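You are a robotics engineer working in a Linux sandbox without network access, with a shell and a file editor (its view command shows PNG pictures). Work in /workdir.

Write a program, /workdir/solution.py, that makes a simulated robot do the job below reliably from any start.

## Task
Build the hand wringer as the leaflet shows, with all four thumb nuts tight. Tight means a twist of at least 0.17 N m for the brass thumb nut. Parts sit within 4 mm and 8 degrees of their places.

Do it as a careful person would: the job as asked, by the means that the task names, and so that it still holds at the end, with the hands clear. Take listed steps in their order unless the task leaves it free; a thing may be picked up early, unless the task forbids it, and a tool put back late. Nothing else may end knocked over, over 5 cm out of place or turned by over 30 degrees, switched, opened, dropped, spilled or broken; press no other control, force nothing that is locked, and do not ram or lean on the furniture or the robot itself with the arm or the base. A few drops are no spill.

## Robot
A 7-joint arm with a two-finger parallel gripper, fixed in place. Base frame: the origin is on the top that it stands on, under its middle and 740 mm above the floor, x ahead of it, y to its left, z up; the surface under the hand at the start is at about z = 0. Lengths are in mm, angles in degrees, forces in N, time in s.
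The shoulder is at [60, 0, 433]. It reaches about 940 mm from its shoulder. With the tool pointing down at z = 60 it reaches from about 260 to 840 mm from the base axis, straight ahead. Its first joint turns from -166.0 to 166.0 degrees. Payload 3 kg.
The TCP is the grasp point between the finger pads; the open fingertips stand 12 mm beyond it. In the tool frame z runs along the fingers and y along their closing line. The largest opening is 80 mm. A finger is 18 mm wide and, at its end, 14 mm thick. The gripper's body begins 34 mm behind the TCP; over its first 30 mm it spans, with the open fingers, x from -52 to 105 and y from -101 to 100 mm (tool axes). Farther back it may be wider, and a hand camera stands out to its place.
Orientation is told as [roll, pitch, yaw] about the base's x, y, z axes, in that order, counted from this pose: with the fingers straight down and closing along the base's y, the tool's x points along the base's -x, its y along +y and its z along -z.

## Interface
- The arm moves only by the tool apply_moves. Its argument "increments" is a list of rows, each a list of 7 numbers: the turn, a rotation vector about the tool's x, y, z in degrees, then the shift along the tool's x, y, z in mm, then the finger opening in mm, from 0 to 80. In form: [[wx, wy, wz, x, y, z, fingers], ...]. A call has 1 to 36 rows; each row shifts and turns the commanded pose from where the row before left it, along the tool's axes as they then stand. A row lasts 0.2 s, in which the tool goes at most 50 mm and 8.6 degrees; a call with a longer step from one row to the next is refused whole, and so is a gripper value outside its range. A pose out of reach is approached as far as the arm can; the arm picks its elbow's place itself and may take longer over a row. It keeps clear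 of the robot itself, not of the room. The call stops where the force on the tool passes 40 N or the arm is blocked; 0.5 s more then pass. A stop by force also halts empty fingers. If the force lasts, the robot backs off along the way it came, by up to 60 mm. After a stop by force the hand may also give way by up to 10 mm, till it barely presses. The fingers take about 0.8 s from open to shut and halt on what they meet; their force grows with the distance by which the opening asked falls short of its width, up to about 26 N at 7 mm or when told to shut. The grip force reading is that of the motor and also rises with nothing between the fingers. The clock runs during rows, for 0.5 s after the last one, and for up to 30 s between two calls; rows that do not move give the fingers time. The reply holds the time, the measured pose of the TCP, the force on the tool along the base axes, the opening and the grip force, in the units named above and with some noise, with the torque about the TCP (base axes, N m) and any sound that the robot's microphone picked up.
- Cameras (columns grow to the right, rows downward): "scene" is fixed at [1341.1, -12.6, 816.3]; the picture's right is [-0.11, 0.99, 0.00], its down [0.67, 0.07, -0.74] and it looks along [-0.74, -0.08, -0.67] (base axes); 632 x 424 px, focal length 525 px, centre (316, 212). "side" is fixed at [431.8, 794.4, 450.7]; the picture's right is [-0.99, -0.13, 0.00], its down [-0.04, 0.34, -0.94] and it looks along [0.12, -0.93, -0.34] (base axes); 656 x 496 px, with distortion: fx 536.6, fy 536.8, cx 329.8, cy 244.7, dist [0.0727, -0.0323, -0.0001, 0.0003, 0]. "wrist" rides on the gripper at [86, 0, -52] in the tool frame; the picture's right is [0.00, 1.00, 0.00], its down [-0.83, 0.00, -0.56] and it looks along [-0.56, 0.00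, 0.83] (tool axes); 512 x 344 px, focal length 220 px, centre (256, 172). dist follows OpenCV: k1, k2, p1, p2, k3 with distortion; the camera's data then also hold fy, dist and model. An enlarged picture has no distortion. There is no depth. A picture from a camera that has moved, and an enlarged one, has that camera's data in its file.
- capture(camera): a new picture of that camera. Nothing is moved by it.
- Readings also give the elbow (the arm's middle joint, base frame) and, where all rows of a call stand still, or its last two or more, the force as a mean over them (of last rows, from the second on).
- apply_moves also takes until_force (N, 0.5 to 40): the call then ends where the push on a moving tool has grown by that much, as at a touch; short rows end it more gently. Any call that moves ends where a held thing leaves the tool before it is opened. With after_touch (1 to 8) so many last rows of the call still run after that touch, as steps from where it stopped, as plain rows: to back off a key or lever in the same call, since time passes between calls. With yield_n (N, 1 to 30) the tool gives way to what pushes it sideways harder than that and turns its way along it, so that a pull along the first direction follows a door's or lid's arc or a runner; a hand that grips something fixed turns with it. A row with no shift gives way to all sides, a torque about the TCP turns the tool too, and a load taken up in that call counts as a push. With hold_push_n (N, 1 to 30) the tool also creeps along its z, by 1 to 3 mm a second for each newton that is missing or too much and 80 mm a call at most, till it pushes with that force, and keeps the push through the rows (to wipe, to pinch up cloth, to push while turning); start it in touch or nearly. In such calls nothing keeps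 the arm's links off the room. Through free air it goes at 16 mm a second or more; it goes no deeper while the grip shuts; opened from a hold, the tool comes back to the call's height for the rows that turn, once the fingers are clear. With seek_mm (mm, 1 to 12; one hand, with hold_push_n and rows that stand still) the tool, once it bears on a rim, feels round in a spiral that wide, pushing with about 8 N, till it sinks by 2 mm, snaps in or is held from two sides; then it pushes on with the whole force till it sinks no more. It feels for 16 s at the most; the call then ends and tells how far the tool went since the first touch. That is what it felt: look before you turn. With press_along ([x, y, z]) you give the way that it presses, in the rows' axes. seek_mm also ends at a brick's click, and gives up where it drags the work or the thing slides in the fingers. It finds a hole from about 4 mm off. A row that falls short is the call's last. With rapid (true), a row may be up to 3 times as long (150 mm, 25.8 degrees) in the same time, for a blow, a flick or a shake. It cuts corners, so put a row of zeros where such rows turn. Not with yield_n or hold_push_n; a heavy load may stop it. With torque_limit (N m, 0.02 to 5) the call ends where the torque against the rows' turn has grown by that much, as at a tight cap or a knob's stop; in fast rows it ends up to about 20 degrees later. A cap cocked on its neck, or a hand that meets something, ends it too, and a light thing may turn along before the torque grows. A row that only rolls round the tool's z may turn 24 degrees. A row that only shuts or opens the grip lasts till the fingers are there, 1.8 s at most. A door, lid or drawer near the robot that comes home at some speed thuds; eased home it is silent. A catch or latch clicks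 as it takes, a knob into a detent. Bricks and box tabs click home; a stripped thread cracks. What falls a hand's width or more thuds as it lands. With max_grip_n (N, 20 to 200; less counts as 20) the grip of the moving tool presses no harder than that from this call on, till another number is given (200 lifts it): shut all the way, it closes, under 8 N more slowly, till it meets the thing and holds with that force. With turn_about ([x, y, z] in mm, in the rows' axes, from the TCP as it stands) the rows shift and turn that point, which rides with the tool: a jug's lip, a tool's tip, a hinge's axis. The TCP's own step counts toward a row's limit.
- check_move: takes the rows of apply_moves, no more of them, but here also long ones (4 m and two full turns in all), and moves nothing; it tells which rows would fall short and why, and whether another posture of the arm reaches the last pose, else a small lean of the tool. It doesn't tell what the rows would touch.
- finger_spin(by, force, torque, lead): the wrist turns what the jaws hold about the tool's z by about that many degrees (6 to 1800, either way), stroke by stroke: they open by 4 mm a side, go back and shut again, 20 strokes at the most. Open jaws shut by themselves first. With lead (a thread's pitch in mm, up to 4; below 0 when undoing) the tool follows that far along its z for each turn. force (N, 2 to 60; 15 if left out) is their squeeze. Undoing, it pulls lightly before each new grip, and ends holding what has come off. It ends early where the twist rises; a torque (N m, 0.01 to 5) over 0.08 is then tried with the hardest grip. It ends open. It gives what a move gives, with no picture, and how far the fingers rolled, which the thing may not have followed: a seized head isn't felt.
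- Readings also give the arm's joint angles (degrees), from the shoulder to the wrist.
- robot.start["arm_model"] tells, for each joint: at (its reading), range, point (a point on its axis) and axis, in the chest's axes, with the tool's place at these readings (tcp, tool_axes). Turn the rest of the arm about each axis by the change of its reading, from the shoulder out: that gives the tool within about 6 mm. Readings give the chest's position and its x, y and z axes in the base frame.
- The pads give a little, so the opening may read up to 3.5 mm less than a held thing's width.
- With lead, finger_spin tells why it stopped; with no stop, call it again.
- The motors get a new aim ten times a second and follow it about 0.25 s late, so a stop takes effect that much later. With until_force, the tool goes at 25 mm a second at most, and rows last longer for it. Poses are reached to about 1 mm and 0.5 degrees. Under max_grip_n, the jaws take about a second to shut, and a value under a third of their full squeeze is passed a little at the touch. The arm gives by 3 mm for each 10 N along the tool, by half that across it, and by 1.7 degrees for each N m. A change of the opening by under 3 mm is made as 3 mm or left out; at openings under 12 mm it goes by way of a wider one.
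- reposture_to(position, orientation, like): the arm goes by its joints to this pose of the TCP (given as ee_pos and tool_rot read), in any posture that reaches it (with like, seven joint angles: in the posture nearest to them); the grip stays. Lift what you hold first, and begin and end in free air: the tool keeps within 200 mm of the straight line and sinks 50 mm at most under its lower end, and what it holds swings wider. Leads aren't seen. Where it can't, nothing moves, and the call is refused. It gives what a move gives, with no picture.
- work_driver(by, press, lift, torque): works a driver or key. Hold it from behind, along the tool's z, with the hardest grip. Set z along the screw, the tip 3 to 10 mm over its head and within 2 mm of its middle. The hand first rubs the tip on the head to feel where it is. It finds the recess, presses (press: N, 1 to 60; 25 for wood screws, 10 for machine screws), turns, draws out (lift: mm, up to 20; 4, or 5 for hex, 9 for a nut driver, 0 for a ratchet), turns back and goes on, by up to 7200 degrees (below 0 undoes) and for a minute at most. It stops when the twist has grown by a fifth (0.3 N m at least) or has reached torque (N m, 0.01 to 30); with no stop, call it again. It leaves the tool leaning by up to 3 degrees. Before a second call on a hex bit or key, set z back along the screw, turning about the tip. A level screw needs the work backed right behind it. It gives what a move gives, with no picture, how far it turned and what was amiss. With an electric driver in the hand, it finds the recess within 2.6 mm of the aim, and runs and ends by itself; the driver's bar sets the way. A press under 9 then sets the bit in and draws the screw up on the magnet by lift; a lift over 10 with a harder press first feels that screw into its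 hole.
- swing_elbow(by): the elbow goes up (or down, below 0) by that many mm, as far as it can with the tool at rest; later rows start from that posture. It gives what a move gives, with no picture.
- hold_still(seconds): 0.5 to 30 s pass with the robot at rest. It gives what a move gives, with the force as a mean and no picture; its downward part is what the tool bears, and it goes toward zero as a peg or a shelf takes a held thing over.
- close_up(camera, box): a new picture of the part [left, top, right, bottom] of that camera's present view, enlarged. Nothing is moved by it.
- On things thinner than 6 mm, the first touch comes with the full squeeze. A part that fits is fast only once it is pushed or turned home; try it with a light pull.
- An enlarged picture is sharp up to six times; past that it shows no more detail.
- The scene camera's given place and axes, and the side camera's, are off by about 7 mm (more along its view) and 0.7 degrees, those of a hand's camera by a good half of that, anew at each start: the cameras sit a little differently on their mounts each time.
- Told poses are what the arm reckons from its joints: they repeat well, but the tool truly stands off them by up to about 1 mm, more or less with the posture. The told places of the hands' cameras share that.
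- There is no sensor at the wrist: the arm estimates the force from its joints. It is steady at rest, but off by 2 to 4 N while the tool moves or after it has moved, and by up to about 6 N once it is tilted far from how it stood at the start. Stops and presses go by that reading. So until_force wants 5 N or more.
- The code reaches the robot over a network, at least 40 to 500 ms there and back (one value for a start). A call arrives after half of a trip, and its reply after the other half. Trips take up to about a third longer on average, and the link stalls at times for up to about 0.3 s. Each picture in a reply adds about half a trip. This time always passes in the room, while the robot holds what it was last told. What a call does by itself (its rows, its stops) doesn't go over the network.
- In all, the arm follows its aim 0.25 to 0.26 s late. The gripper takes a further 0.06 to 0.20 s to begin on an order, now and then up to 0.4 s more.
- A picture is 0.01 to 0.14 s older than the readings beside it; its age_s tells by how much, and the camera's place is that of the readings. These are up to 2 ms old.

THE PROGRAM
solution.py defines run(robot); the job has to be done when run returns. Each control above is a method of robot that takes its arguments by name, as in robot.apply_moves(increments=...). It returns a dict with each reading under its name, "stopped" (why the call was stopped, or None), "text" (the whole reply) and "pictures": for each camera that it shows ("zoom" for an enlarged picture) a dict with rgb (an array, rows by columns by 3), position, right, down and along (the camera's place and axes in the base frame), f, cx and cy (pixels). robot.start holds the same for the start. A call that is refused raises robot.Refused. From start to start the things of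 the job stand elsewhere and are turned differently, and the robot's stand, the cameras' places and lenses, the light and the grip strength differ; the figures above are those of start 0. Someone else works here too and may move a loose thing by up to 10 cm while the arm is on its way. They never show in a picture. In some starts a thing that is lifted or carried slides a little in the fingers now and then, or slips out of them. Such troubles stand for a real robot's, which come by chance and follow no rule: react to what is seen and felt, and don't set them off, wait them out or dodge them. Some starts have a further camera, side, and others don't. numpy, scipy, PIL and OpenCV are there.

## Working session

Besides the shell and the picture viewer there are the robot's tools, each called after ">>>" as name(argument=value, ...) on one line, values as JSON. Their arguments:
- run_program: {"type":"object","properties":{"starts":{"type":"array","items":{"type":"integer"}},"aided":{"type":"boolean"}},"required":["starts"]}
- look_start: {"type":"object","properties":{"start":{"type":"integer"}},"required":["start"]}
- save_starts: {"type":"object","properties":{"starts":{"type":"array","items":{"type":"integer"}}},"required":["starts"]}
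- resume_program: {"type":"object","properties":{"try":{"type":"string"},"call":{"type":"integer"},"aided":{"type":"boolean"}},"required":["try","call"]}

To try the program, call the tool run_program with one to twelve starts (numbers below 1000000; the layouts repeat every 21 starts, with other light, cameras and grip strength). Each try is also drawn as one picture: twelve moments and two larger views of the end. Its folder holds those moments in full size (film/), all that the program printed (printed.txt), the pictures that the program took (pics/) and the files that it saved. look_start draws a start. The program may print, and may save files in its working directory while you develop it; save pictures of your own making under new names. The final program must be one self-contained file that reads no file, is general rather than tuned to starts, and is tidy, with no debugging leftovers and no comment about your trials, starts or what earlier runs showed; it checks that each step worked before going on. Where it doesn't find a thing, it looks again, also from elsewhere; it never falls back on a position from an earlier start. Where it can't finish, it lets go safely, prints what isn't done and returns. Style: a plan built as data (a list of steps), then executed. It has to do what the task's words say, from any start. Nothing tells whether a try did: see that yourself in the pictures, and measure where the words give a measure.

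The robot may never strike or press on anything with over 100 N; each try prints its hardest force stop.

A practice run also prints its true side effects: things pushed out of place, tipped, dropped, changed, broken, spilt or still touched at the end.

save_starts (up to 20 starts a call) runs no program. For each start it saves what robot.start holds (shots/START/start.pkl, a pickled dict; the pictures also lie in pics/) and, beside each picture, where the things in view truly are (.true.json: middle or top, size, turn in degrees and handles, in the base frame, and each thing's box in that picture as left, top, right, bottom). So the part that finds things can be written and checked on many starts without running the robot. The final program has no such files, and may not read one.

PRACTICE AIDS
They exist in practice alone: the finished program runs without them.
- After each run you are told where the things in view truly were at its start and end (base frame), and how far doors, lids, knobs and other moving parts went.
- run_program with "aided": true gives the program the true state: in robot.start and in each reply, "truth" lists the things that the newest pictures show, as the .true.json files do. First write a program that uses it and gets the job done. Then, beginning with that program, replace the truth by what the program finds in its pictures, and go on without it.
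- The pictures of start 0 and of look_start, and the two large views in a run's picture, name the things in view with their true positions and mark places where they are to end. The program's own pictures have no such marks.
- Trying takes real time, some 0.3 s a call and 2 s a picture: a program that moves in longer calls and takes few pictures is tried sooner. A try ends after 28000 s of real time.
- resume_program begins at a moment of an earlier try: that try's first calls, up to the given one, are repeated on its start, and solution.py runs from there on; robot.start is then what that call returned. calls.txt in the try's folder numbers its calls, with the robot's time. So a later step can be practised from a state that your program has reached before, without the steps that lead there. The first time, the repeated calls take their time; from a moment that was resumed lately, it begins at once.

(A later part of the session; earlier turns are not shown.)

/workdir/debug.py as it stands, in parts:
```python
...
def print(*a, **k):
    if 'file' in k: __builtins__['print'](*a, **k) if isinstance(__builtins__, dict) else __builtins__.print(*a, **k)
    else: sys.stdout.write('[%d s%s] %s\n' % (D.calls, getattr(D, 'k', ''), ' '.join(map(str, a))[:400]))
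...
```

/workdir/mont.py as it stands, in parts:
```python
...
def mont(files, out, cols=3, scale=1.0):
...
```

>>> run_program(starts=[148,149,150,151,152,153,154,155,156,157,158,159], aided=false)

```text
start 148: the program ran to its end; ended at 1383 s after 784 calls; force stops 0; side effects: none; picture: runs/073_start148/film.png
truly, at the start (base frame, mm): wringer frame middle [524.0, 206.0, 75.0], turned 178.0 degrees; drip tray middle [133.0, 321.0, 7.0], turned -83.0 degrees; crank roller middle [839.0, 275.0, 40.0], turned -94.0 degrees; top roller middle [769.0, 309.0, 40.0], turned -94.0 degrees; lower block middle [372.0, 423.0, 7.0], turned 178.0 degrees; upper block middle [311.0, 328.0, 11.0], turned 160.0 degrees; rubber buffer middle [199.0, 303.0, 8.0], turned 154.0 degrees; cheek yoke middle [250.0, 257.0, 5.0], turned -93.0 degrees; feed board middle [580.0, 412.0, 5.0], turned -179.0 degrees; lower block middle [312.0, 385.0, 7.0], turned 156.0 degrees; upper block middle [262.0, 323.0, 11.0], turned -171.0 degrees; rubber buffer middle [223.0, 345.0, 8.0], turned 177.0 degrees; cheek yoke middle [335.0, 193.0, 5.0], turned -91.0 degrees; feed board middle [602.0, 336.0, 5.0], turned -178.0 degrees; brass thumb nut middle [374.0, 57.0, 7.0], turned 180.0 degrees; brass thumb nut middle [228.0, 173.0, 7.0], turned 168.0 degrees
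truly, at the end (base frame, mm): wringer frame middle [524.0, 205.0, 75.0], turned 178.0 degrees; drip tray middle [523.0, 205.0, 17.0], turned 179.0 degrees; crank roller middle [495.0, 205.0, 46.0], turned 178.0 degrees; top roller middle [524.0, 205.0, 82.0], turned 178.0 degrees; lower block middle [636.0, 202.0, 27.0], turned 178.0 degrees; upper block middle [635.0, 202.0, 105.0], turned 178.0 degrees; rubber buffer middle [411.0, 208.0, 115.0], turned 122.0 degrees; cheek yoke middle [635.0, 201.0, 130.0], turned 179.0 degrees; feed board middle [525.0, 258.0, 53.0], turned 178.0 degrees; lower block middle [412.0, 208.0, 27.0], turned -2.0 degrees; upper block middle [411.0, 208.0, 105.0], turned 178.0 degrees; rubber buffer middle [636.0, 202.0, 115.0], turned -148.0 degrees; cheek yoke middle [411.0, 208.0, 130.0], turned -2.0 degrees; feed board middle [522.0, 151.0, 53.0], turned 178.0 degrees; brass thumb nut middle [635.0, 177.0, 142.0], turned -160.0 degrees; brass thumb nut middle [411.0, 183.0, 142.0], turned -120.0 degrees
Setback: the lower block has slipped out of the jaws.
Setback: the thumb nut has slipped out of the jaws.
The wringer is built.

start 149: the program ran to its end; ended at 1380 s after 715 calls; force stops 0; side effects: none; picture: runs/073_start149/film.png
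truly, at the start (base frame, mm): wringer frame middle [476.0, 167.0, 75.0], turned -173.0 degrees; drip tray middle [76.0, 277.0, 7.0], turned -106.0 degrees; crank roller middle [789.0, 153.0, 40.0], turned -75.0 degrees; top roller middle [712.0, 162.0, 40.0], turned -75.0 degrees; lower block middle [343.0, 387.0, 7.0], turned -158.0 degrees; upper block middle [286.0, 319.0, 11.0], turned -161.0 degrees; rubber buffer middle [272.0, 391.0, 8.0], turned 178.0 degrees; cheek yoke middle [267.0, 217.0, 5.0], turned -80.0 degrees; feed board middle [521.0, 372.0, 5.0], turned -172.0 degrees; lower block middle [219.0, 388.0, 7.0], turned 175.0 degrees; upper block middle [229.0, 295.0, 11.0], turned -156.0 degrees; rubber buffer middle [176.0, 351.0, 8.0], turned 177.0 degrees; cheek yoke middle [222.0, 156.0, 5.0], turned -102.0 degrees; feed board middle [550.0, 299.0, 5.0], turned 180.0 degrees; brass thumb nut middle [290.0, 75.0, 7.0], turned -165.0 degrees; brass thumb nut middle [191.0, 213.0, 7.0], turned 165.0 degrees
truly, at the end (base frame, mm): wringer frame middle [476.0, 167.0, 75.0], turned -173.0 degrees; drip tray middle [476.0, 167.0, 17.0], turned -173.0 degrees; crank roller middle [448.0, 163.0, 46.0], turned -173.0 degrees; top roller middle [476.0, 167.0, 82.0], turned 7.0 degrees; lower block middle [588.0, 181.0, 27.0], turned -172.0 degrees; upper block middle [587.0, 181.0, 105.0], turned -173.0 degrees; rubber buffer middle [587.0, 182.0, 115.0], turned 176.0 degrees; cheek yoke middle [586.0, 180.0, 130.0], turned 8.0 degrees; feed board middle [483.0, 113.0, 53.0], turned -173.0 degrees; lower block middle [365.0, 152.0, 27.0], turned -173.0 degrees; upper block middle [365.0, 152.0, 105.0], turned -173.0 degrees; rubber buffer middle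 [365.0, 152.0, 115.0], turned 143.0 degrees; cheek yoke middle [365.0, 151.0, 130.0], turned 8.0 degrees; feed board middle [469.0, 220.0, 53.0], turned -172.0 degrees; brass thumb nut middle [368.0, 127.0, 142.0], turned -96.0 degrees; brass thumb nut middle [590.0, 156.0, 142.0], turned 76.0 degrees
Setback: the feed board has slipped out of the jaws.
The wringer is built.

start 150: the program ran to its end; ended at 1255 s after 735 calls; force stops 0; side effects: none; picture: runs/073_start150/film.png
truly, at the start (base frame, mm): wringer frame middle [472.0, 164.0, 75.0], turned 176.0 degrees; drip tray middle [98.0, 281.0, 7.0], turned -79.0 degrees; crank roller middle [798.0, 149.0, 40.0], turned -79.0 degrees; top roller middle [722.0, 163.0, 40.0], turned -79.0 degrees; lower block middle [309.0, 334.0, 7.0], turned -169.0 degrees; upper block middle [305.0, 261.0, 11.0], turned -169.0 degrees; rubber buffer middle [190.0, 383.0, 8.0], turned 180.0 degrees; cheek yoke middle [221.0, 210.0, 5.0], turned -89.0 degrees; feed board middle [559.0, 384.0, 5.0], turned -178.0 degrees; lower block middle [248.0, 353.0, 7.0], turned -161.0 degrees; upper block middle [220.0, 294.0, 11.0], turned 157.0 degrees; rubber buffer middle [173.0, 273.0, 8.0], turned -180.0 degrees; cheek yoke middle [216.0, 152.0, 5.0], turned -81.0 degrees; feed board middle [568.0, 309.0, 5.0], turned 170.0 degrees; brass thumb nut middle [298.0, 173.0, 7.0], turned 157.0 degrees; brass thumb nut middle [271.0, 58.0, 7.0], turned -170.0 degrees
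truly, at the end (base frame, mm): wringer frame middle [472.0, 164.0, 75.0], turned 176.0 degrees; drip tray middle [472.0, 164.0, 17.0], turned 176.0 degrees; crank roller middle [444.0, 166.0, 46.0], turned 175.0 degrees; top roller middle [473.0, 164.0, 82.0], turned -4.0 degrees; lower block middle [584.0, 155.0, 27.0], turned 175.0 degrees; upper block middle [361.0, 173.0, 105.0], turned 176.0 degrees; rubber buffer middle [584.0, 155.0, 115.0], turned -170.0 degrees; cheek yoke middle [583.0, 156.0, 130.0], turned -4.0 degrees; feed board middle [468.0, 110.0, 53.0], turned 176.0 degrees; lower block middle [360.0, 172.0, 27.0], turned 176.0 degrees; upper block middle [584.0, 155.0, 105.0], turned 176.0 degrees; rubber buffer middle [361.0, 173.0, 115.0], turned -109.0 degrees; cheek yoke middle [360.0, 172.0, 130.0], turned -4.0 degrees; feed board middle [476.0, 217.0, 53.0], turned 176.0 degrees; brass thumb nut middle [582.0, 130.0, 142.0], turned 178.0 degrees; brass thumb nut middle [358.0, 148.0, 142.0], turned 135.0 degrees
The wringer is built.

start 151: the program ran to its end; ended at 1339 s after 715 calls; force stops 0; side effects: none; picture: runs/073_start151/film.png
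truly, at the start (base frame, mm): wringer frame middle [496.0, -270.0, 75.0], turned 142.0 degrees; drip tray middle [214.0, 83.0, 7.0], turned -133.0 degrees; crank roller middle [706.0, -459.0, 40.0], turned -143.0 degrees; top roller middle [686.0, -384.0, 40.0], turned -143.0 degrees; lower block middle [476.0, 58.0, 7.0], turned 111.0 degrees; upper block middle [415.0, 21.0, 11.0], turned 120.0 degrees; rubber buffer middle [339.0, 130.0, 8.0], turned 148.0 degrees; cheek yoke middle [363.0, -40.0, 5.0], turned -138.0 degrees; feed board middle [687.0, -143.0, 5.0], turned 134.0 degrees; lower block middle [291.0, 55.0, 7.0], turned 142.0 degrees; upper block middle [392.0, 92.0, 11.0], turned 141.0 degrees; rubber buffer middle [316.0, 8.0, 8.0], turned 147.0 degrees; cheek yoke middle [306.0, -62.0, 5.0], turned -167.0 degrees; feed board middle [603.0, -183.0, 5.0], turned 131.0 degrees; brass thumb nut middle [279.0, -144.0, 7.0], turned 112.0 degrees; brass thumb nut middle [258.0, -202.0, 7.0], turned 106.0 degrees
truly, at the end (base frame, mm): wringer frame middle [496.0, -270.0, 75.0], turned 142.0 degrees; drip tray middle [495.0, -270.0, 17.0], turned 142.0 degrees; crank roller middle [473.0, -252.0, 46.0], turned 142.0 degrees; top roller middle [495.0, -269.0, 82.0], turned 142.0 degrees; lower block middle [584.0, -339.0, 27.0], turned 142.0 degrees; upper block middle [584.0, -338.0, 105.0], turned 142.0 degrees; rubber buffer middle [584.0, -339.0, 115.0], turned 96.0 degrees; cheek yoke middle [585.0, -338.0, 130.0], turned 142.0 degrees; feed board middle [529.0, -227.0, 53.0], turned 142.0 degrees; lower block middle [407.0, -200.0, 27.0], turned -38.0 degrees; upper block middle [408.0, -200.0, 105.0], turned 142.0 degrees; rubber buffer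 middle [407.0, -200.0, 115.0], turned -116.0 degrees; cheek yoke middle [408.0, -200.0, 130.0], turned -38.0 degrees; feed board middle [463.0, -312.0, 53.0], turned 142.0 degrees; brass thumb nut middle [569.0, -358.0, 142.0], turned 118.0 degrees; brass thumb nut middle [392.0, -220.0, 142.0], turned 35.0 degrees
The wringer is built.

start 152: the program ran to its end; ended at 1508 s after 753 calls; force stops 0; side effects: none; picture: runs/073_start152/film.png
truly, at the start (base frame, mm): wringer frame middle [530.0, -250.0, 75.0], turned 122.0 degrees; drip tray middle [244.0, 76.0, 7.0], turned -115.0 degrees; crank roller middle [807.0, -414.0, 40.0], turned -133.0 degrees; top roller middle [774.0, -344.0, 40.0], turned -133.0 degrees; lower block middle [584.0, 26.0, 7.0], turned 126.0 degrees; upper block middle [536.0, 38.0, 11.0], turned 136.0 degrees; rubber buffer middle [471.0, -3.0, 8.0], turned 161.0 degrees; cheek yoke middle [394.0, -5.0, 5.0], turned -133.0 degrees; feed board middle [743.0, -162.0, 5.0], turned 131.0 degrees; lower block middle [514.0, 95.0, 7.0], turned 128.0 degrees; upper block middle [459.0, -60.0, 11.0], turned 143.0 degrees; rubber buffer middle [452.0, 41.0, 8.0], turned 105.0 degrees; cheek yoke middle [347.0, -35.0, 5.0], turned -106.0 degrees; feed board middle [700.0, -210.0, 5.0], turned 134.0 degrees; brass thumb nut middle [348.0, -136.0, 7.0], turned 170.0 degrees; brass thumb nut middle [267.0, -85.0, 7.0], turned 141.0 degrees
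truly, at the end (base frame, mm): wringer frame middle [530.0, -250.0, 75.0], turned 122.0 degrees; drip tray middle [529.0, -250.0, 17.0], turned 122.0 degrees; crank roller middle [515.0, -227.0, 46.0], turned 122.0 degrees; top roller middle [529.0, -250.0, 82.0], turned -58.0 degrees; lower block middle [470.0, -155.0, 27.0], turned 122.0 degrees; upper block middle [589.0, -345.0, 105.0], turned 122.0 degrees; rubber buffer middle [588.0, -345.0, 115.0], turned 133.0 degrees; cheek yoke middle [470.0, -156.0, 130.0], turned 121.0 degrees; feed board middle [484.0, -279.0, 53.0], turned 122.0 degrees; lower block middle [590.0, -346.0, 27.0], turned 122.0 degrees; upper block middle [470.0, -155.0, 105.0], turned 122.0 degrees; rubber buffer middle [470.0, -155.0, 115.0], turned 39.0 degrees; cheek yoke middle [588.0, -345.0, 130.0], turned -58.0 degrees; feed board middle [576.0, -222.0, 53.0], turned -58.0 degrees; brass thumb nut middle [568.0, -359.0, 142.0], turned 143.0 degrees; brass thumb nut middle [449.0, -169.0, 142.0], turned 155.0 degrees
Setback: the drip tray has slipped out of the jaws.
Setback: the thumb nut has slipped out of the jaws.
The wringer is built.

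start 153: the program ran to its end; ended at 1544 s after 786 calls; force stops 0; side effects: none; picture: runs/073_start153/film.png
truly, at the start (base frame, mm): wringer frame middle [517.0, -85.0, 75.0], turned -179.0 degrees; drip tray middle [180.0, -123.0, 7.0], turned -80.0 degrees; crank roller middle [881.0, -106.0, 40.0], turned -99.0 degrees; top roller middle [815.0, -67.0, 40.0], turned -99.0 degrees; lower block middle [386.0, 32.0, 7.0], turned -163.0 degrees; upper block middle [441.0, 137.0, 11.0], turned 178.0 degrees; rubber buffer middle [181.0, 22.0, 8.0], turned 169.0 degrees; cheek yoke middle [317.0, -29.0, 5.0], turned -61.0 degrees; feed board middle [603.0, 114.0, 5.0], turned 174.0 degrees; lower block middle [335.0, 129.0, 7.0], turned 170.0 degrees; upper block middle [275.0, 94.0, 11.0], turned 175.0 degrees; rubber buffer middle [281.0, 24.0, 8.0], turned 174.0 degrees; cheek yoke middle [295.0, -94.0, 5.0], turned -100.0 degrees; feed board middle [640.0, 41.0, 5.0], turned -174.0 degrees; brass thumb nut middle [345.0, -267.0, 7.0], turned 168.0 degrees; brass thumb nut middle [263.0, -171.0, 7.0], turned 156.0 degrees
truly, at the end (base frame, mm): wringer frame middle [517.0, -85.0, 75.0], turned -179.0 degrees; drip tray middle [517.0, -85.0, 17.0], turned 1.0 degrees; crank roller middle [489.0, -85.0, 46.0], turned -179.0 degrees; top roller middle [518.0, -85.0, 82.0], turned -179.0 degrees; lower block middle [630.0, -83.0, 27.0], turned -179.0 degrees; upper block middle [630.0, -83.0, 105.0], turned -179.0 degrees; rubber buffer middle [405.0, -87.0, 115.0], turned 39.0 degrees; cheek yoke middle [406.0, -86.0, 130.0], turned 1.0 degrees; feed board middle [518.0, -138.0, 53.0], turned -179.0 degrees; lower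 block middle [405.0, -87.0, 27.0], turned -179.0 degrees; upper block middle [405.0, -87.0, 105.0], turned -179.0 degrees; rubber buffer middle [630.0, -83.0, 115.0], turned 45.0 degrees; cheek yoke middle [629.0, -83.0, 130.0], turned 1.0 degrees; feed board middle [517.0, -31.0, 53.0], turned -179.0 degrees; brass thumb nut middle [630.0, -107.0, 142.0], turned -161.0 degrees; brass thumb nut middle [406.0, -112.0, 142.0], turned -158.0 degrees
Setback: the rubber buffer is caught.
The wringer is built.

start 154: the program ran to its end; ended at 1246 s after 711 calls; force stops 0; side effects: none; picture: runs/073_start154/film.png
truly, at the start (base frame, mm): wringer frame middle [541.0, -265.0, 75.0], turned 149.0 degrees; drip tray middle [242.0, 63.0, 7.0], turned -142.0 degrees; crank roller middle [763.0, -509.0, 40.0], turned -128.0 degrees; top roller middle [724.0, -443.0, 40.0], turned -128.0 degrees; lower block middle [530.0, 52.0, 7.0], turned 150.0 degrees; upper block middle [550.0, -71.0, 11.0], turned 128.0 degrees; rubber buffer middle [454.0, 57.0, 8.0], turned 132.0 degrees; cheek yoke middle [421.0, -30.0, 5.0], turned -144.0 degrees; feed board middle [742.0, -135.0, 5.0], turned 134.0 degrees; lower block middle [503.0, 122.0, 7.0], turned 122.0 degrees; upper block middle [364.0, 47.0, 11.0], turned 122.0 degrees; rubber buffer middle [449.0, 124.0, 8.0], turned 131.0 degrees; cheek yoke middle [371.0, -70.0, 5.0], turned -109.0 degrees; feed board middle [719.0, -233.0, 5.0], turned 139.0 degrees; brass thumb nut middle [358.0, -179.0, 7.0], turned 149.0 degrees; brass thumb nut middle [299.0, -11.0, 7.0], turned 170.0 degrees
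truly, at the end (base frame, mm): wringer frame middle [540.0, -266.0, 75.0], turned 148.0 degrees; drip tray middle [541.0, -266.0, 17.0], turned 148.0 degrees; crank roller middle [516.0, -251.0, 46.0], turned 148.0 degrees; top roller middle [541.0, -266.0, 82.0], turned -32.0 degrees; lower block middle [636.0, -325.0, 27.0], turned 148.0 degrees; upper block middle [636.0, -325.0, 105.0], turned 148.0 degrees; rubber buffer middle [636.0, -326.0, 115.0], turned 160.0 degrees; cheek yoke middle [636.0, -325.0, 130.0], turned 148.0 degrees; feed board middle [512.0, -312.0, 53.0], turned 148.0 degrees; lower block middle [445.0, -207.0, 27.0], turned 148.0 degrees; upper block middle [445.0, -208.0, 105.0], turned 148.0 degrees; rubber buffer middle [445.0, -208.0, 115.0], turned 101.0 degrees; cheek yoke middle [446.0, -207.0, 130.0], turned 148.0 degrees; feed board middle [569.0, -221.0, 53.0], turned 148.0 degrees; brass thumb nut middle [623.0, -346.0, 142.0], turned 129.0 degrees; brass thumb nut middle [432.0, -229.0, 142.0], turned 149.0 degrees
Setback: something is in the way of the jaws at the feed board.
The wringer is built.

start 155: the program ran to its end; ended at 1731 s after 780 calls; force stops 0; side effects: none; picture: runs/073_start155/film.png
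truly, at the start (base frame, mm): wringer frame middle [556.0, -265.0, 75.0], turned 134.0 degrees; drip tray middle [249.0, 47.0, 7.0], turned -128.0 degrees; crank roller middle [757.0, -487.0, 40.0], turned -144.0 degrees; top roller middle [737.0, -413.0, 40.0], turned -144.0 degrees; lower block middle [532.0, 33.0, 7.0], turned 127.0 degrees; upper block middle [559.0, -90.0, 11.0], turned 171.0 degrees; rubber buffer middle [461.0, -29.0, 8.0], turned 137.0 degrees; cheek yoke middle [383.0, -11.0, 5.0], turned -113.0 degrees; feed board middle [740.0, -150.0, 5.0], turned 133.0 degrees; lower block middle [467.0, 95.0, 7.0], turned 140.0 degrees; upper block middle [427.0, -132.0, 11.0], turned 102.0 degrees; rubber buffer middle [387.0, 124.0, 8.0], turned 104.0 degrees; cheek yoke middle [375.0, -82.0, 5.0], turned -143.0 degrees; feed board middle [707.0, -229.0, 5.0], turned 128.0 degrees; brass thumb nut middle [377.0, -162.0, 7.0], turned 132.0 degrees; brass thumb nut middle [333.0, -128.0, 7.0], turned 160.0 degrees
truly, at the end (base frame, mm): wringer frame middle [555.0, -266.0, 75.0], turned 134.0 degrees; drip tray middle [555.0, -266.0, 17.0], turned 134.0 degrees; crank roller middle [536.0, -246.0, 46.0], turned 134.0 degrees; top roller middle [555.0, -266.0, 82.0], turned 134.0 degrees; lower block middle [478.0, -186.0, 27.0], turned 134.0 degrees; upper block middle [633.0, -347.0, 105.0], turned 134.0 degrees; rubber buffer middle [634.0, -347.0, 115.0], turned 150.0 degrees; cheek yoke middle [477.0, -186.0, 130.0], turned -45.0 degrees; feed board middle [594.0, -229.0, 53.0], turned 134.0 degrees; lower block middle [634.0, -347.0, 27.0], turned 134.0 degrees; upper block middle [477.0, -186.0, 105.0], turned -46.0 degrees; rubber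 buffer middle [477.0, -186.0, 115.0], turned 57.0 degrees; cheek yoke middle [633.0, -346.0, 130.0], turned 134.0 degrees; feed board middle [517.0, -304.0, 53.0], turned 134.0 degrees; brass thumb nut middle [651.0, -329.0, 142.0], turned 115.0 degrees; brass thumb nut middle [459.0, -203.0, 142.0], turned 145.0 degrees
Setback: the crank roller doesn't go into its seat.
Setback: the crank roller has met something over its seat.
The wringer is built.

start 156: the program ran to its end; ended at 1407 s after 758 calls; force stops 0; side effects: none; picture: runs/073_start156/film.png
truly, at the start (base frame, mm): wringer frame middle [539.0, -217.0, 75.0], turned 130.0 degrees; drip tray middle [257.0, 42.0, 7.0], turned -116.0 degrees; crank roller middle [779.0, -488.0, 40.0], turned -118.0 degrees; top roller middle [729.0, -429.0, 40.0], turned -118.0 degrees; lower block middle [536.0, 26.0, 7.0], turned 135.0 degrees; upper block middle [462.0, -50.0, 11.0], turned 127.0 degrees; rubber buffer middle [435.0, 160.0, 8.0], turned 111.0 degrees; cheek yoke middle [401.0, -9.0, 5.0], turned -141.0 degrees; feed board middle [703.0, -127.0, 5.0], turned 137.0 degrees; lower block middle [461.0, 91.0, 7.0], turned 116.0 degrees; upper block middle [500.0, 51.0, 11.0], turned 138.0 degrees; rubber buffer middle [389.0, 108.0, 8.0], turned 111.0 degrees; cheek yoke middle [364.0, -81.0, 5.0], turned -149.0 degrees; feed board middle [671.0, -177.0, 5.0], turned 135.0 degrees; brass thumb nut middle [376.0, -230.0, 7.0], turned 157.0 degrees; brass thumb nut middle [304.0, -108.0, 7.0], turned 144.0 degrees
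truly, at the end (base frame, mm): wringer frame middle [538.0, -217.0, 75.0], turned 130.0 degrees; drip tray middle [538.0, -218.0, 17.0], turned 130.0 degrees; crank roller middle [520.0, -196.0, 46.0], turned 130.0 degrees; top roller middle [538.0, -217.0, 82.0], turned 130.0 degrees; lower block middle [466.0, -131.0, 27.0], turned 130.0 degrees; upper block middle [466.0, -131.0, 105.0], turned -50.0 degrees; rubber buffer middle [466.0, -131.0, 115.0], turned 61.0 degrees; cheek yoke middle [610.0, -303.0, 130.0], turned -50.0 degrees; feed board middle [497.0, -252.0, 53.0], turned 130.0 degrees; lower block middle [610.0, -303.0, 27.0], turned 130.0 degrees; upper block middle [610.0, -303.0, 105.0], turned 130.0 degrees; rubber buffer middle [610.0, -303.0, 115.0], turned 136.0 degrees; cheek yoke middle [466.0, -131.0, 130.0], turned 130.0 degrees; feed board middle [580.0, -183.0, 53.0], turned 130.0 degrees; brass thumb nut middle [591.0, -319.0, 142.0], turned 87.0 degrees; brass thumb nut middle [447.0, -147.0, 142.0], turned 165.0 degrees
Setback: the jaws have not closed on the upper block.
The wringer is built.

start 157: the program ran to its end; ended at 1771 s after 828 calls; force stops 0; side effects: none; picture: runs/073_start157/film.png
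truly, at the start (base frame, mm): wringer frame middle [536.0, 163.0, 75.0], turned -168.0 degrees; drip tray middle [102.0, 287.0, 7.0], turned -97.0 degrees; crank roller middle [799.0, 191.0, 40.0], turned -97.0 degrees; top roller middle [731.0, 228.0, 40.0], turned -97.0 degrees; lower block middle [343.0, 380.0, 7.0], turned -168.0 degrees; upper block middle [258.0, 252.0, 11.0], turned 166.0 degrees; rubber buffer middle [285.0, 390.0, 8.0], turned 148.0 degrees; cheek yoke middle [192.0, 208.0, 5.0], turned -90.0 degrees; feed board middle [528.0, 381.0, 5.0], turned 174.0 degrees; lower block middle [277.0, 337.0, 7.0], turned 159.0 degrees; upper block middle [212.0, 292.0, 11.0], turned 175.0 degrees; rubber buffer middle [206.0, 336.0, 8.0], turned -163.0 degrees; cheek yoke middle [332.0, 185.0, 5.0], turned -69.0 degrees; feed board middle [553.0, 305.0, 5.0], turned -178.0 degrees; brass thumb nut middle [298.0, 114.0, 7.0], turned -168.0 degrees; brass thumb nut middle [195.0, 166.0, 7.0], turned 166.0 degrees
truly, at the end (base frame, mm): wringer frame middle [536.0, 163.0, 75.0], turned -168.0 degrees; drip tray middle [535.0, 163.0, 17.0], turned -168.0 degrees; crank roller middle [508.0, 157.0, 46.0], turned -168.0 degrees; top roller middle [536.0, 163.0, 82.0], turned -168.0 degrees; lower block middle [646.0, 186.0, 27.0], turned -168.0 degrees; upper block middle [426.0, 140.0, 105.0], turned -168.0 degrees; rubber buffer middle [646.0, 186.0, 115.0], turned -170.0 degrees; cheek yoke middle [426.0, 139.0, 130.0], turned 12.0 degrees; feed board middle [525.0, 215.0, 53.0], turned -168.0 degrees; lower block middle [426.0, 140.0, 27.0], turned 12.0 degrees; upper block middle [645.0, 186.0, 105.0], turned -168.0 degrees; rubber buffer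 middle [426.0, 139.0, 115.0], turned 148.0 degrees; cheek yoke middle [645.0, 185.0, 130.0], turned -168.0 degrees; feed board middle [547.0, 110.0, 53.0], turned -168.0 degrees; brass thumb nut middle [651.0, 161.0, 142.0], turned -163.0 degrees; brass thumb nut middle [432.0, 115.0, 142.0], turned 172.0 degrees
Setback: the drip tray has to be taken another way.
Setback: the lower block has slipped out of the jaws.
Setback: the crank roller has slid in the jaws.
The wringer is built.

start 158: the program ran to its end; ended at 1291 s after 739 calls; force stops 0; side effects: none; picture: runs/073_start158/film.png
truly, at the start (base frame, mm): wringer frame middle [478.0, -249.0, 75.0], turned 127.0 degrees; drip tray middle [265.0, 131.0, 7.0], turned -125.0 degrees; crank roller middle [683.0, -517.0, 40.0], turned -137.0 degrees; top roller middle [654.0, -445.0, 40.0], turned -137.0 degrees; lower block middle [466.0, 0.0, 7.0], turned 130.0 degrees; upper block middle [540.0, -4.0, 11.0], turned 123.0 degrees; rubber buffer middle [384.0, 27.0, 8.0], turned 158.0 degrees; cheek yoke middle [333.0, -18.0, 5.0], turned -137.0 degrees; feed board middle [646.0, -121.0, 5.0], turned 132.0 degrees; lower block middle [417.0, -36.0, 7.0], turned 132.0 degrees; upper block middle [441.0, 91.0, 11.0], turned 126.0 degrees; rubber buffer middle [280.0, 39.0, 8.0], turned 157.0 degrees; cheek yoke middle [269.0, -20.0, 5.0], turned -141.0 degrees; feed board middle [597.0, -181.0, 5.0], turned 133.0 degrees; brass thumb nut middle [344.0, -98.0, 7.0], turned 127.0 degrees; brass thumb nut middle [208.0, -110.0, 7.0], turned 148.0 degrees
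truly, at the end (base frame, mm): wringer frame middle [478.0, -249.0, 75.0], turned 127.0 degrees; drip tray middle [477.0, -248.0, 17.0], turned 127.0 degrees; crank roller middle [461.0, -226.0, 46.0], turned 127.0 degrees; top roller middle [478.0, -248.0, 82.0], turned 127.0 degrees; lower block middle [410.0, -159.0, 27.0], turned 127.0 degrees; upper block middle [546.0, -338.0, 105.0], turned 127.0 degrees; rubber buffer middle [546.0, -339.0, 115.0], turned 150.0 degrees; cheek yoke middle [545.0, -339.0, 130.0], turned -53.0 degrees; feed board middle [521.0, -216.0, 53.0], turned 127.0 degrees; lower block middle [545.0, -339.0, 27.0], turned 127.0 degrees; upper block middle [410.0, -159.0, 105.0], turned 127.0 degrees; rubber buffer middle [410.0, -159.0, 115.0], turned -148.0 degrees; cheek yoke middle [411.0, -160.0, 130.0], turned -53.0 degrees; feed board middle [435.0, -281.0, 53.0], turned 127.0 degrees; brass thumb nut middle [430.0, -144.0, 142.0], turned 112.0 degrees; brass thumb nut middle [390.0, -174.0, 142.0], turned 143.0 degrees
Setback: the crank roller has slipped out of the jaws.
Setback: the upper block has slipped out of the jaws.
The wringer is built.

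start 159: the program ran to its end; ended at 1444 s after 710 calls; force stops 0; side effects: none; picture: runs/073_start159/film.png
truly, at the start (base frame, mm): wringer frame middle [439.0, -237.0, 75.0], turned 125.0 degrees; drip tray middle [256.0, 130.0, 7.0], turned -118.0 degrees; crank roller middle [776.0, -416.0, 40.0], turned -133.0 degrees; top roller middle [742.0, -346.0, 40.0], turned -133.0 degrees; lower block middle [444.0, -3.0, 7.0], turned 136.0 degrees; upper block middle [389.0, 13.0, 11.0], turned 161.0 degrees; rubber buffer middle [409.0, 86.0, 8.0], turned 126.0 degrees; cheek yoke middle [310.0, -7.0, 5.0], turned -114.0 degrees; feed board middle [658.0, -131.0, 5.0], turned 124.0 degrees; lower block middle [469.0, 82.0, 7.0], turned 130.0 degrees; upper block middle [344.0, 44.0, 11.0], turned 122.0 degrees; rubber buffer middle [335.0, 96.0, 8.0], turned 145.0 degrees; cheek yoke middle [256.0, -22.0, 5.0], turned -140.0 degrees; feed board middle [600.0, -177.0, 5.0], turned 135.0 degrees; brass thumb nut middle [219.0, -141.0, 7.0], turned 164.0 degrees; brass thumb nut middle [294.0, -95.0, 7.0], turned 115.0 degrees
truly, at the end (base frame, mm): wringer frame middle [439.0, -237.0, 75.0], turned 125.0 degrees; drip tray middle [439.0, -237.0, 17.0], turned 125.0 degrees; crank roller middle [423.0, -214.0, 46.0], turned 125.0 degrees; top roller middle [439.0, -237.0, 82.0], turned 125.0 degrees; lower block middle [503.0, -329.0, 27.0], turned 125.0 degrees; upper block middle [503.0, -329.0, 105.0], turned 125.0 degrees; rubber buffer middle [503.0, -330.0, 115.0], turned 145.0 degrees; cheek yoke middle [503.0, -329.0, 130.0], turned -55.0 degrees; feed board middle [395.0, -268.0, 53.0], turned 125.0 degrees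; lower block middle [375.0, -145.0, 27.0], turned 125.0 degrees; upper block middle [375.0, -146.0, 105.0], turned 125.0 degrees; rubber buffer middle [375.0, -146.0, 115.0], turned -165.0 degrees; cheek yoke middle [374.0, -145.0, 130.0], turned -55.0 degrees; feed board middle [484.0, -207.0, 53.0], turned 125.0 degrees; brass thumb nut middle [483.0, -343.0, 142.0], turned -155.0 degrees; brass thumb nut middle [355.0, -159.0, 142.0], turned -94.0 degrees
The wringer is built.
```

```bash
cd /workdir; ls runs | tail -15; ls runs/073_start148 runs/073_start148/film; cmp <(cat src/*.py) solution.py && echo same; wc -l solution.py; cat mont.py
```

```text
070_start138
071_start138
072_start138
073_start148
073_start149
073_start150
073_start151
073_start152
073_start153
073_start154
073_start155
073_start156
073_start157
073_start158
073_start159
runs/073_start148:
calls.txt
film
film.png
pics
printed.txt
solution.py

runs/073_start148/film:
00_0s.png
01_50s.png
02_89s.png
03_143s.png
04_204s.png
05_341s.png
06_472s.png
07_685s.png
08_805s.png
09_994s.png
10_1161s.png
11_1383s.png
same
2435 solution.py
import sys, cv2, numpy as np
def mont(files, out, cols=3, scale=1.0):
    ims=[cv2.imread(f) if isinstance(f,str) else f for f in files]
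    ims=[cv2.resize(i,None,fx=scale,fy=scale,interpolation=cv2.INTER_AREA if scale<1 else cv2.INTER_CUBIC) for i in ims]
    h=max(i.shape[0] for i in ims); w=max(i.shape[1] for i in ims)
    rows=(len(ims)+cols-1)//cols
    M=np.zeros((rows*h,cols*w,3),np.uint8)
    for k,i in enumerate(ims):
        M[k//cols*h:k//cols*h+i.shape[0],k%cols*w:k%cols*w+i.shape[1]]=i
    cv2.imwrite(out,M)
if __name__=='__main__':
    mont(sys.argv[4:], sys.argv[1], int(sys.argv[2]), float(sys.argv[3]))
```

View /workdir/runs/073_start155/film.png

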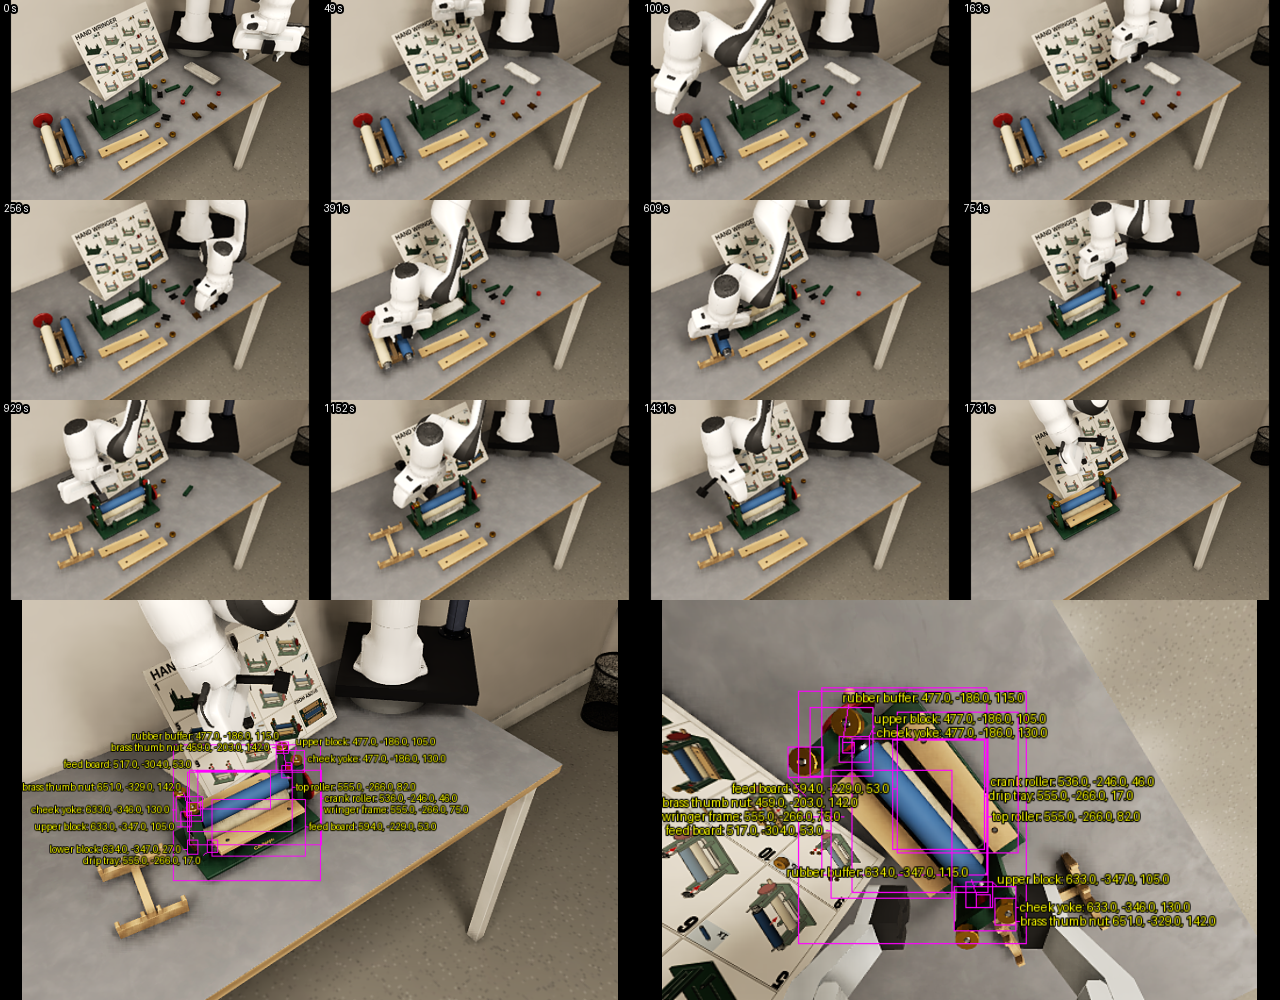

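```bash
cd /workdir; python3 -c "
import cv2
for s in range(148,160):
    print(s, cv2.imread(f'runs/073_start{s}/film.png').shape)
"; for s in $(seq 148 159); do echo "== $s"; cat runs/073_start$s/printed.txt; ls runs/073_start$s/pics | tail -3; done
```

```text
148 (1000, 1280, 3)
149 (1000, 1280, 3)
150 (1000, 1280, 3)
151 (1000, 1280, 3)
152 (1000, 1280, 3)
153 (1000, 1280, 3)
154 (1000, 1280, 3)
155 (1000, 1280, 3)
156 (1000, 1280, 3)
157 (1000, 1280, 3)
158 (1000, 1280, 3)
159 (1000, 1280, 3)
== 148
Setback: the lower block has slipped out of the jaws.
Setback: the thumb nut has slipped out of the jaws.
The wringer is built.
844_zoom.png
845_zoom.json
845_zoom.png
== 149
Setback: the feed board has slipped out of the jaws.
The wringer is built.
775_zoom.png
776_zoom.json
776_zoom.png
== 150
The wringer is built.
794_zoom.png
795_zoom.json
795_zoom.png
== 151
The wringer is built.
774_zoom.png
775_zoom.json
775_zoom.png
== 152
Setback: the drip tray has slipped out of the jaws.
Setback: the thumb nut has slipped out of the jaws.
The wringer is built.
816_zoom.png
817_zoom.json
817_zoom.png
== 153
Setback: the rubber buffer is caught.
The wringer is built.
847_zoom.png
848_zoom.json
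848_zoom.png
== 154
Setback: something is in the way of the jaws at the feed board.
The wringer is built.
769_zoom.png
770_zoom.json
770_zoom.png
== 155
Setback: the crank roller doesn't go into its seat.
Setback: the crank roller has met something over its seat.
The wringer is built.
845_zoom.png
846_zoom.json
846_zoom.png
== 156
Setback: the jaws have not closed on the upper block.
The wringer is built.
818_zoom.png
819_zoom.json
819_zoom.png
== 157
Setback: the drip tray has to be taken another way.
Setback: the lower block has slipped out of the jaws.
Setback: the crank roller has slid in the jaws.
The wringer is built.
891_zoom.png
892_zoom.json
892_zoom.png
== 158
Setback: the crank roller has slipped out of the jaws.
Setback: the upper block has slipped out of the jaws.
The wringer is built.
798_zoom.png
799_zoom.json
799_zoom.png
== 159
The wringer is built.
769_zoom.png
770_zoom.json
770_zoom.png
```

```bash
cd /workdir; python3 -c "
import cv2,glob
from mont import mont
ims=[]
for s in range(148,160):
    f=sorted(glob.glob(f'runs/073_start{s}/film/*.png'))[-1]
    im=cv2.imread(f); print(s,f,im.shape)
    cv2.putText(im,str(s),(5,25),0,0.9,(0,0,255),2)
    ims.append(im)
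mont(ims[:6],'v/endA.png',3,1.0)
mont(ims[6:],'v/endB.png',3,1.0)
ims=[]
for s in range(148,160):
    im=cv2.imread(f'runs/073_start{s}/film.png')[600:1000,660:1260]
    im=im.copy(); cv2.putText(im,str(s),(5,25),0,0.9,(0,0,255),2)
    ims.append(im)
mont(ims[:6],'v/endC.png',3,1.0)
mont(ims[6:],'v/endD.png',3,1.0)
"; tail -30 runs/073_start155/calls.txt | cut -c1-200
```

```text
148 runs/073_start148/film/11_1383s.png (400, 640, 3)
149 runs/073_start149/film/11_1380s.png (400, 640, 3)
150 runs/073_start150/film/11_1255s.png (400, 640, 3)
151 runs/073_start151/film/11_1339s.png (400, 640, 3)
152 runs/073_start152/film/11_1508s.png (400, 640, 3)
153 runs/073_start153/film/11_1544s.png (400, 640, 3)
154 runs/073_start154/film/11_1246s.png (400, 640, 3)
155 runs/073_start155/film/11_1731s.png (400, 640, 3)
156 runs/073_start156/film/11_1407s.png (400, 640, 3)
157 runs/073_start157/film/11_1771s.png (400, 640, 3)
158 runs/073_start158/film/11_1291s.png (400, 640, 3)
159 runs/073_start159/film/11_1444s.png (400, 640, 3)
751 1676.5 s reposture_to
752 1677.9 s hold_still
753 1678.4 s close_up
754 1680.8 s apply_moves
755 1684.7 s apply_moves
756 1686.8 s apply_moves
757 1689.2 s apply_moves
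758 1691.5 s reposture_to
759 1693.1 s apply_moves
760 1695.2 s apply_moves
761 1696.8 s hold_still
762 1697.2 s close_up
763 1698.4 s close_up
764 1701.8 s apply_moves
765 1706.8 s apply_moves
766 1708.3 s hold_still
767 1708.8 s close_up
768 1710.6 s apply_moves
769 1713.4 s apply_moves
770 1714.7 s apply_moves
771 1716.2 s hold_still
772 1716.7 s close_up
773 1718.6 s apply_moves
774 1720.5 s apply_moves
775 1723.1 s apply_moves
776 1725.6 s reposture_to
777 1727.0 s hold_still
778 1727.5 s close_up
779 1728.7 s close_up
780 1731.0 s apply_moves
```

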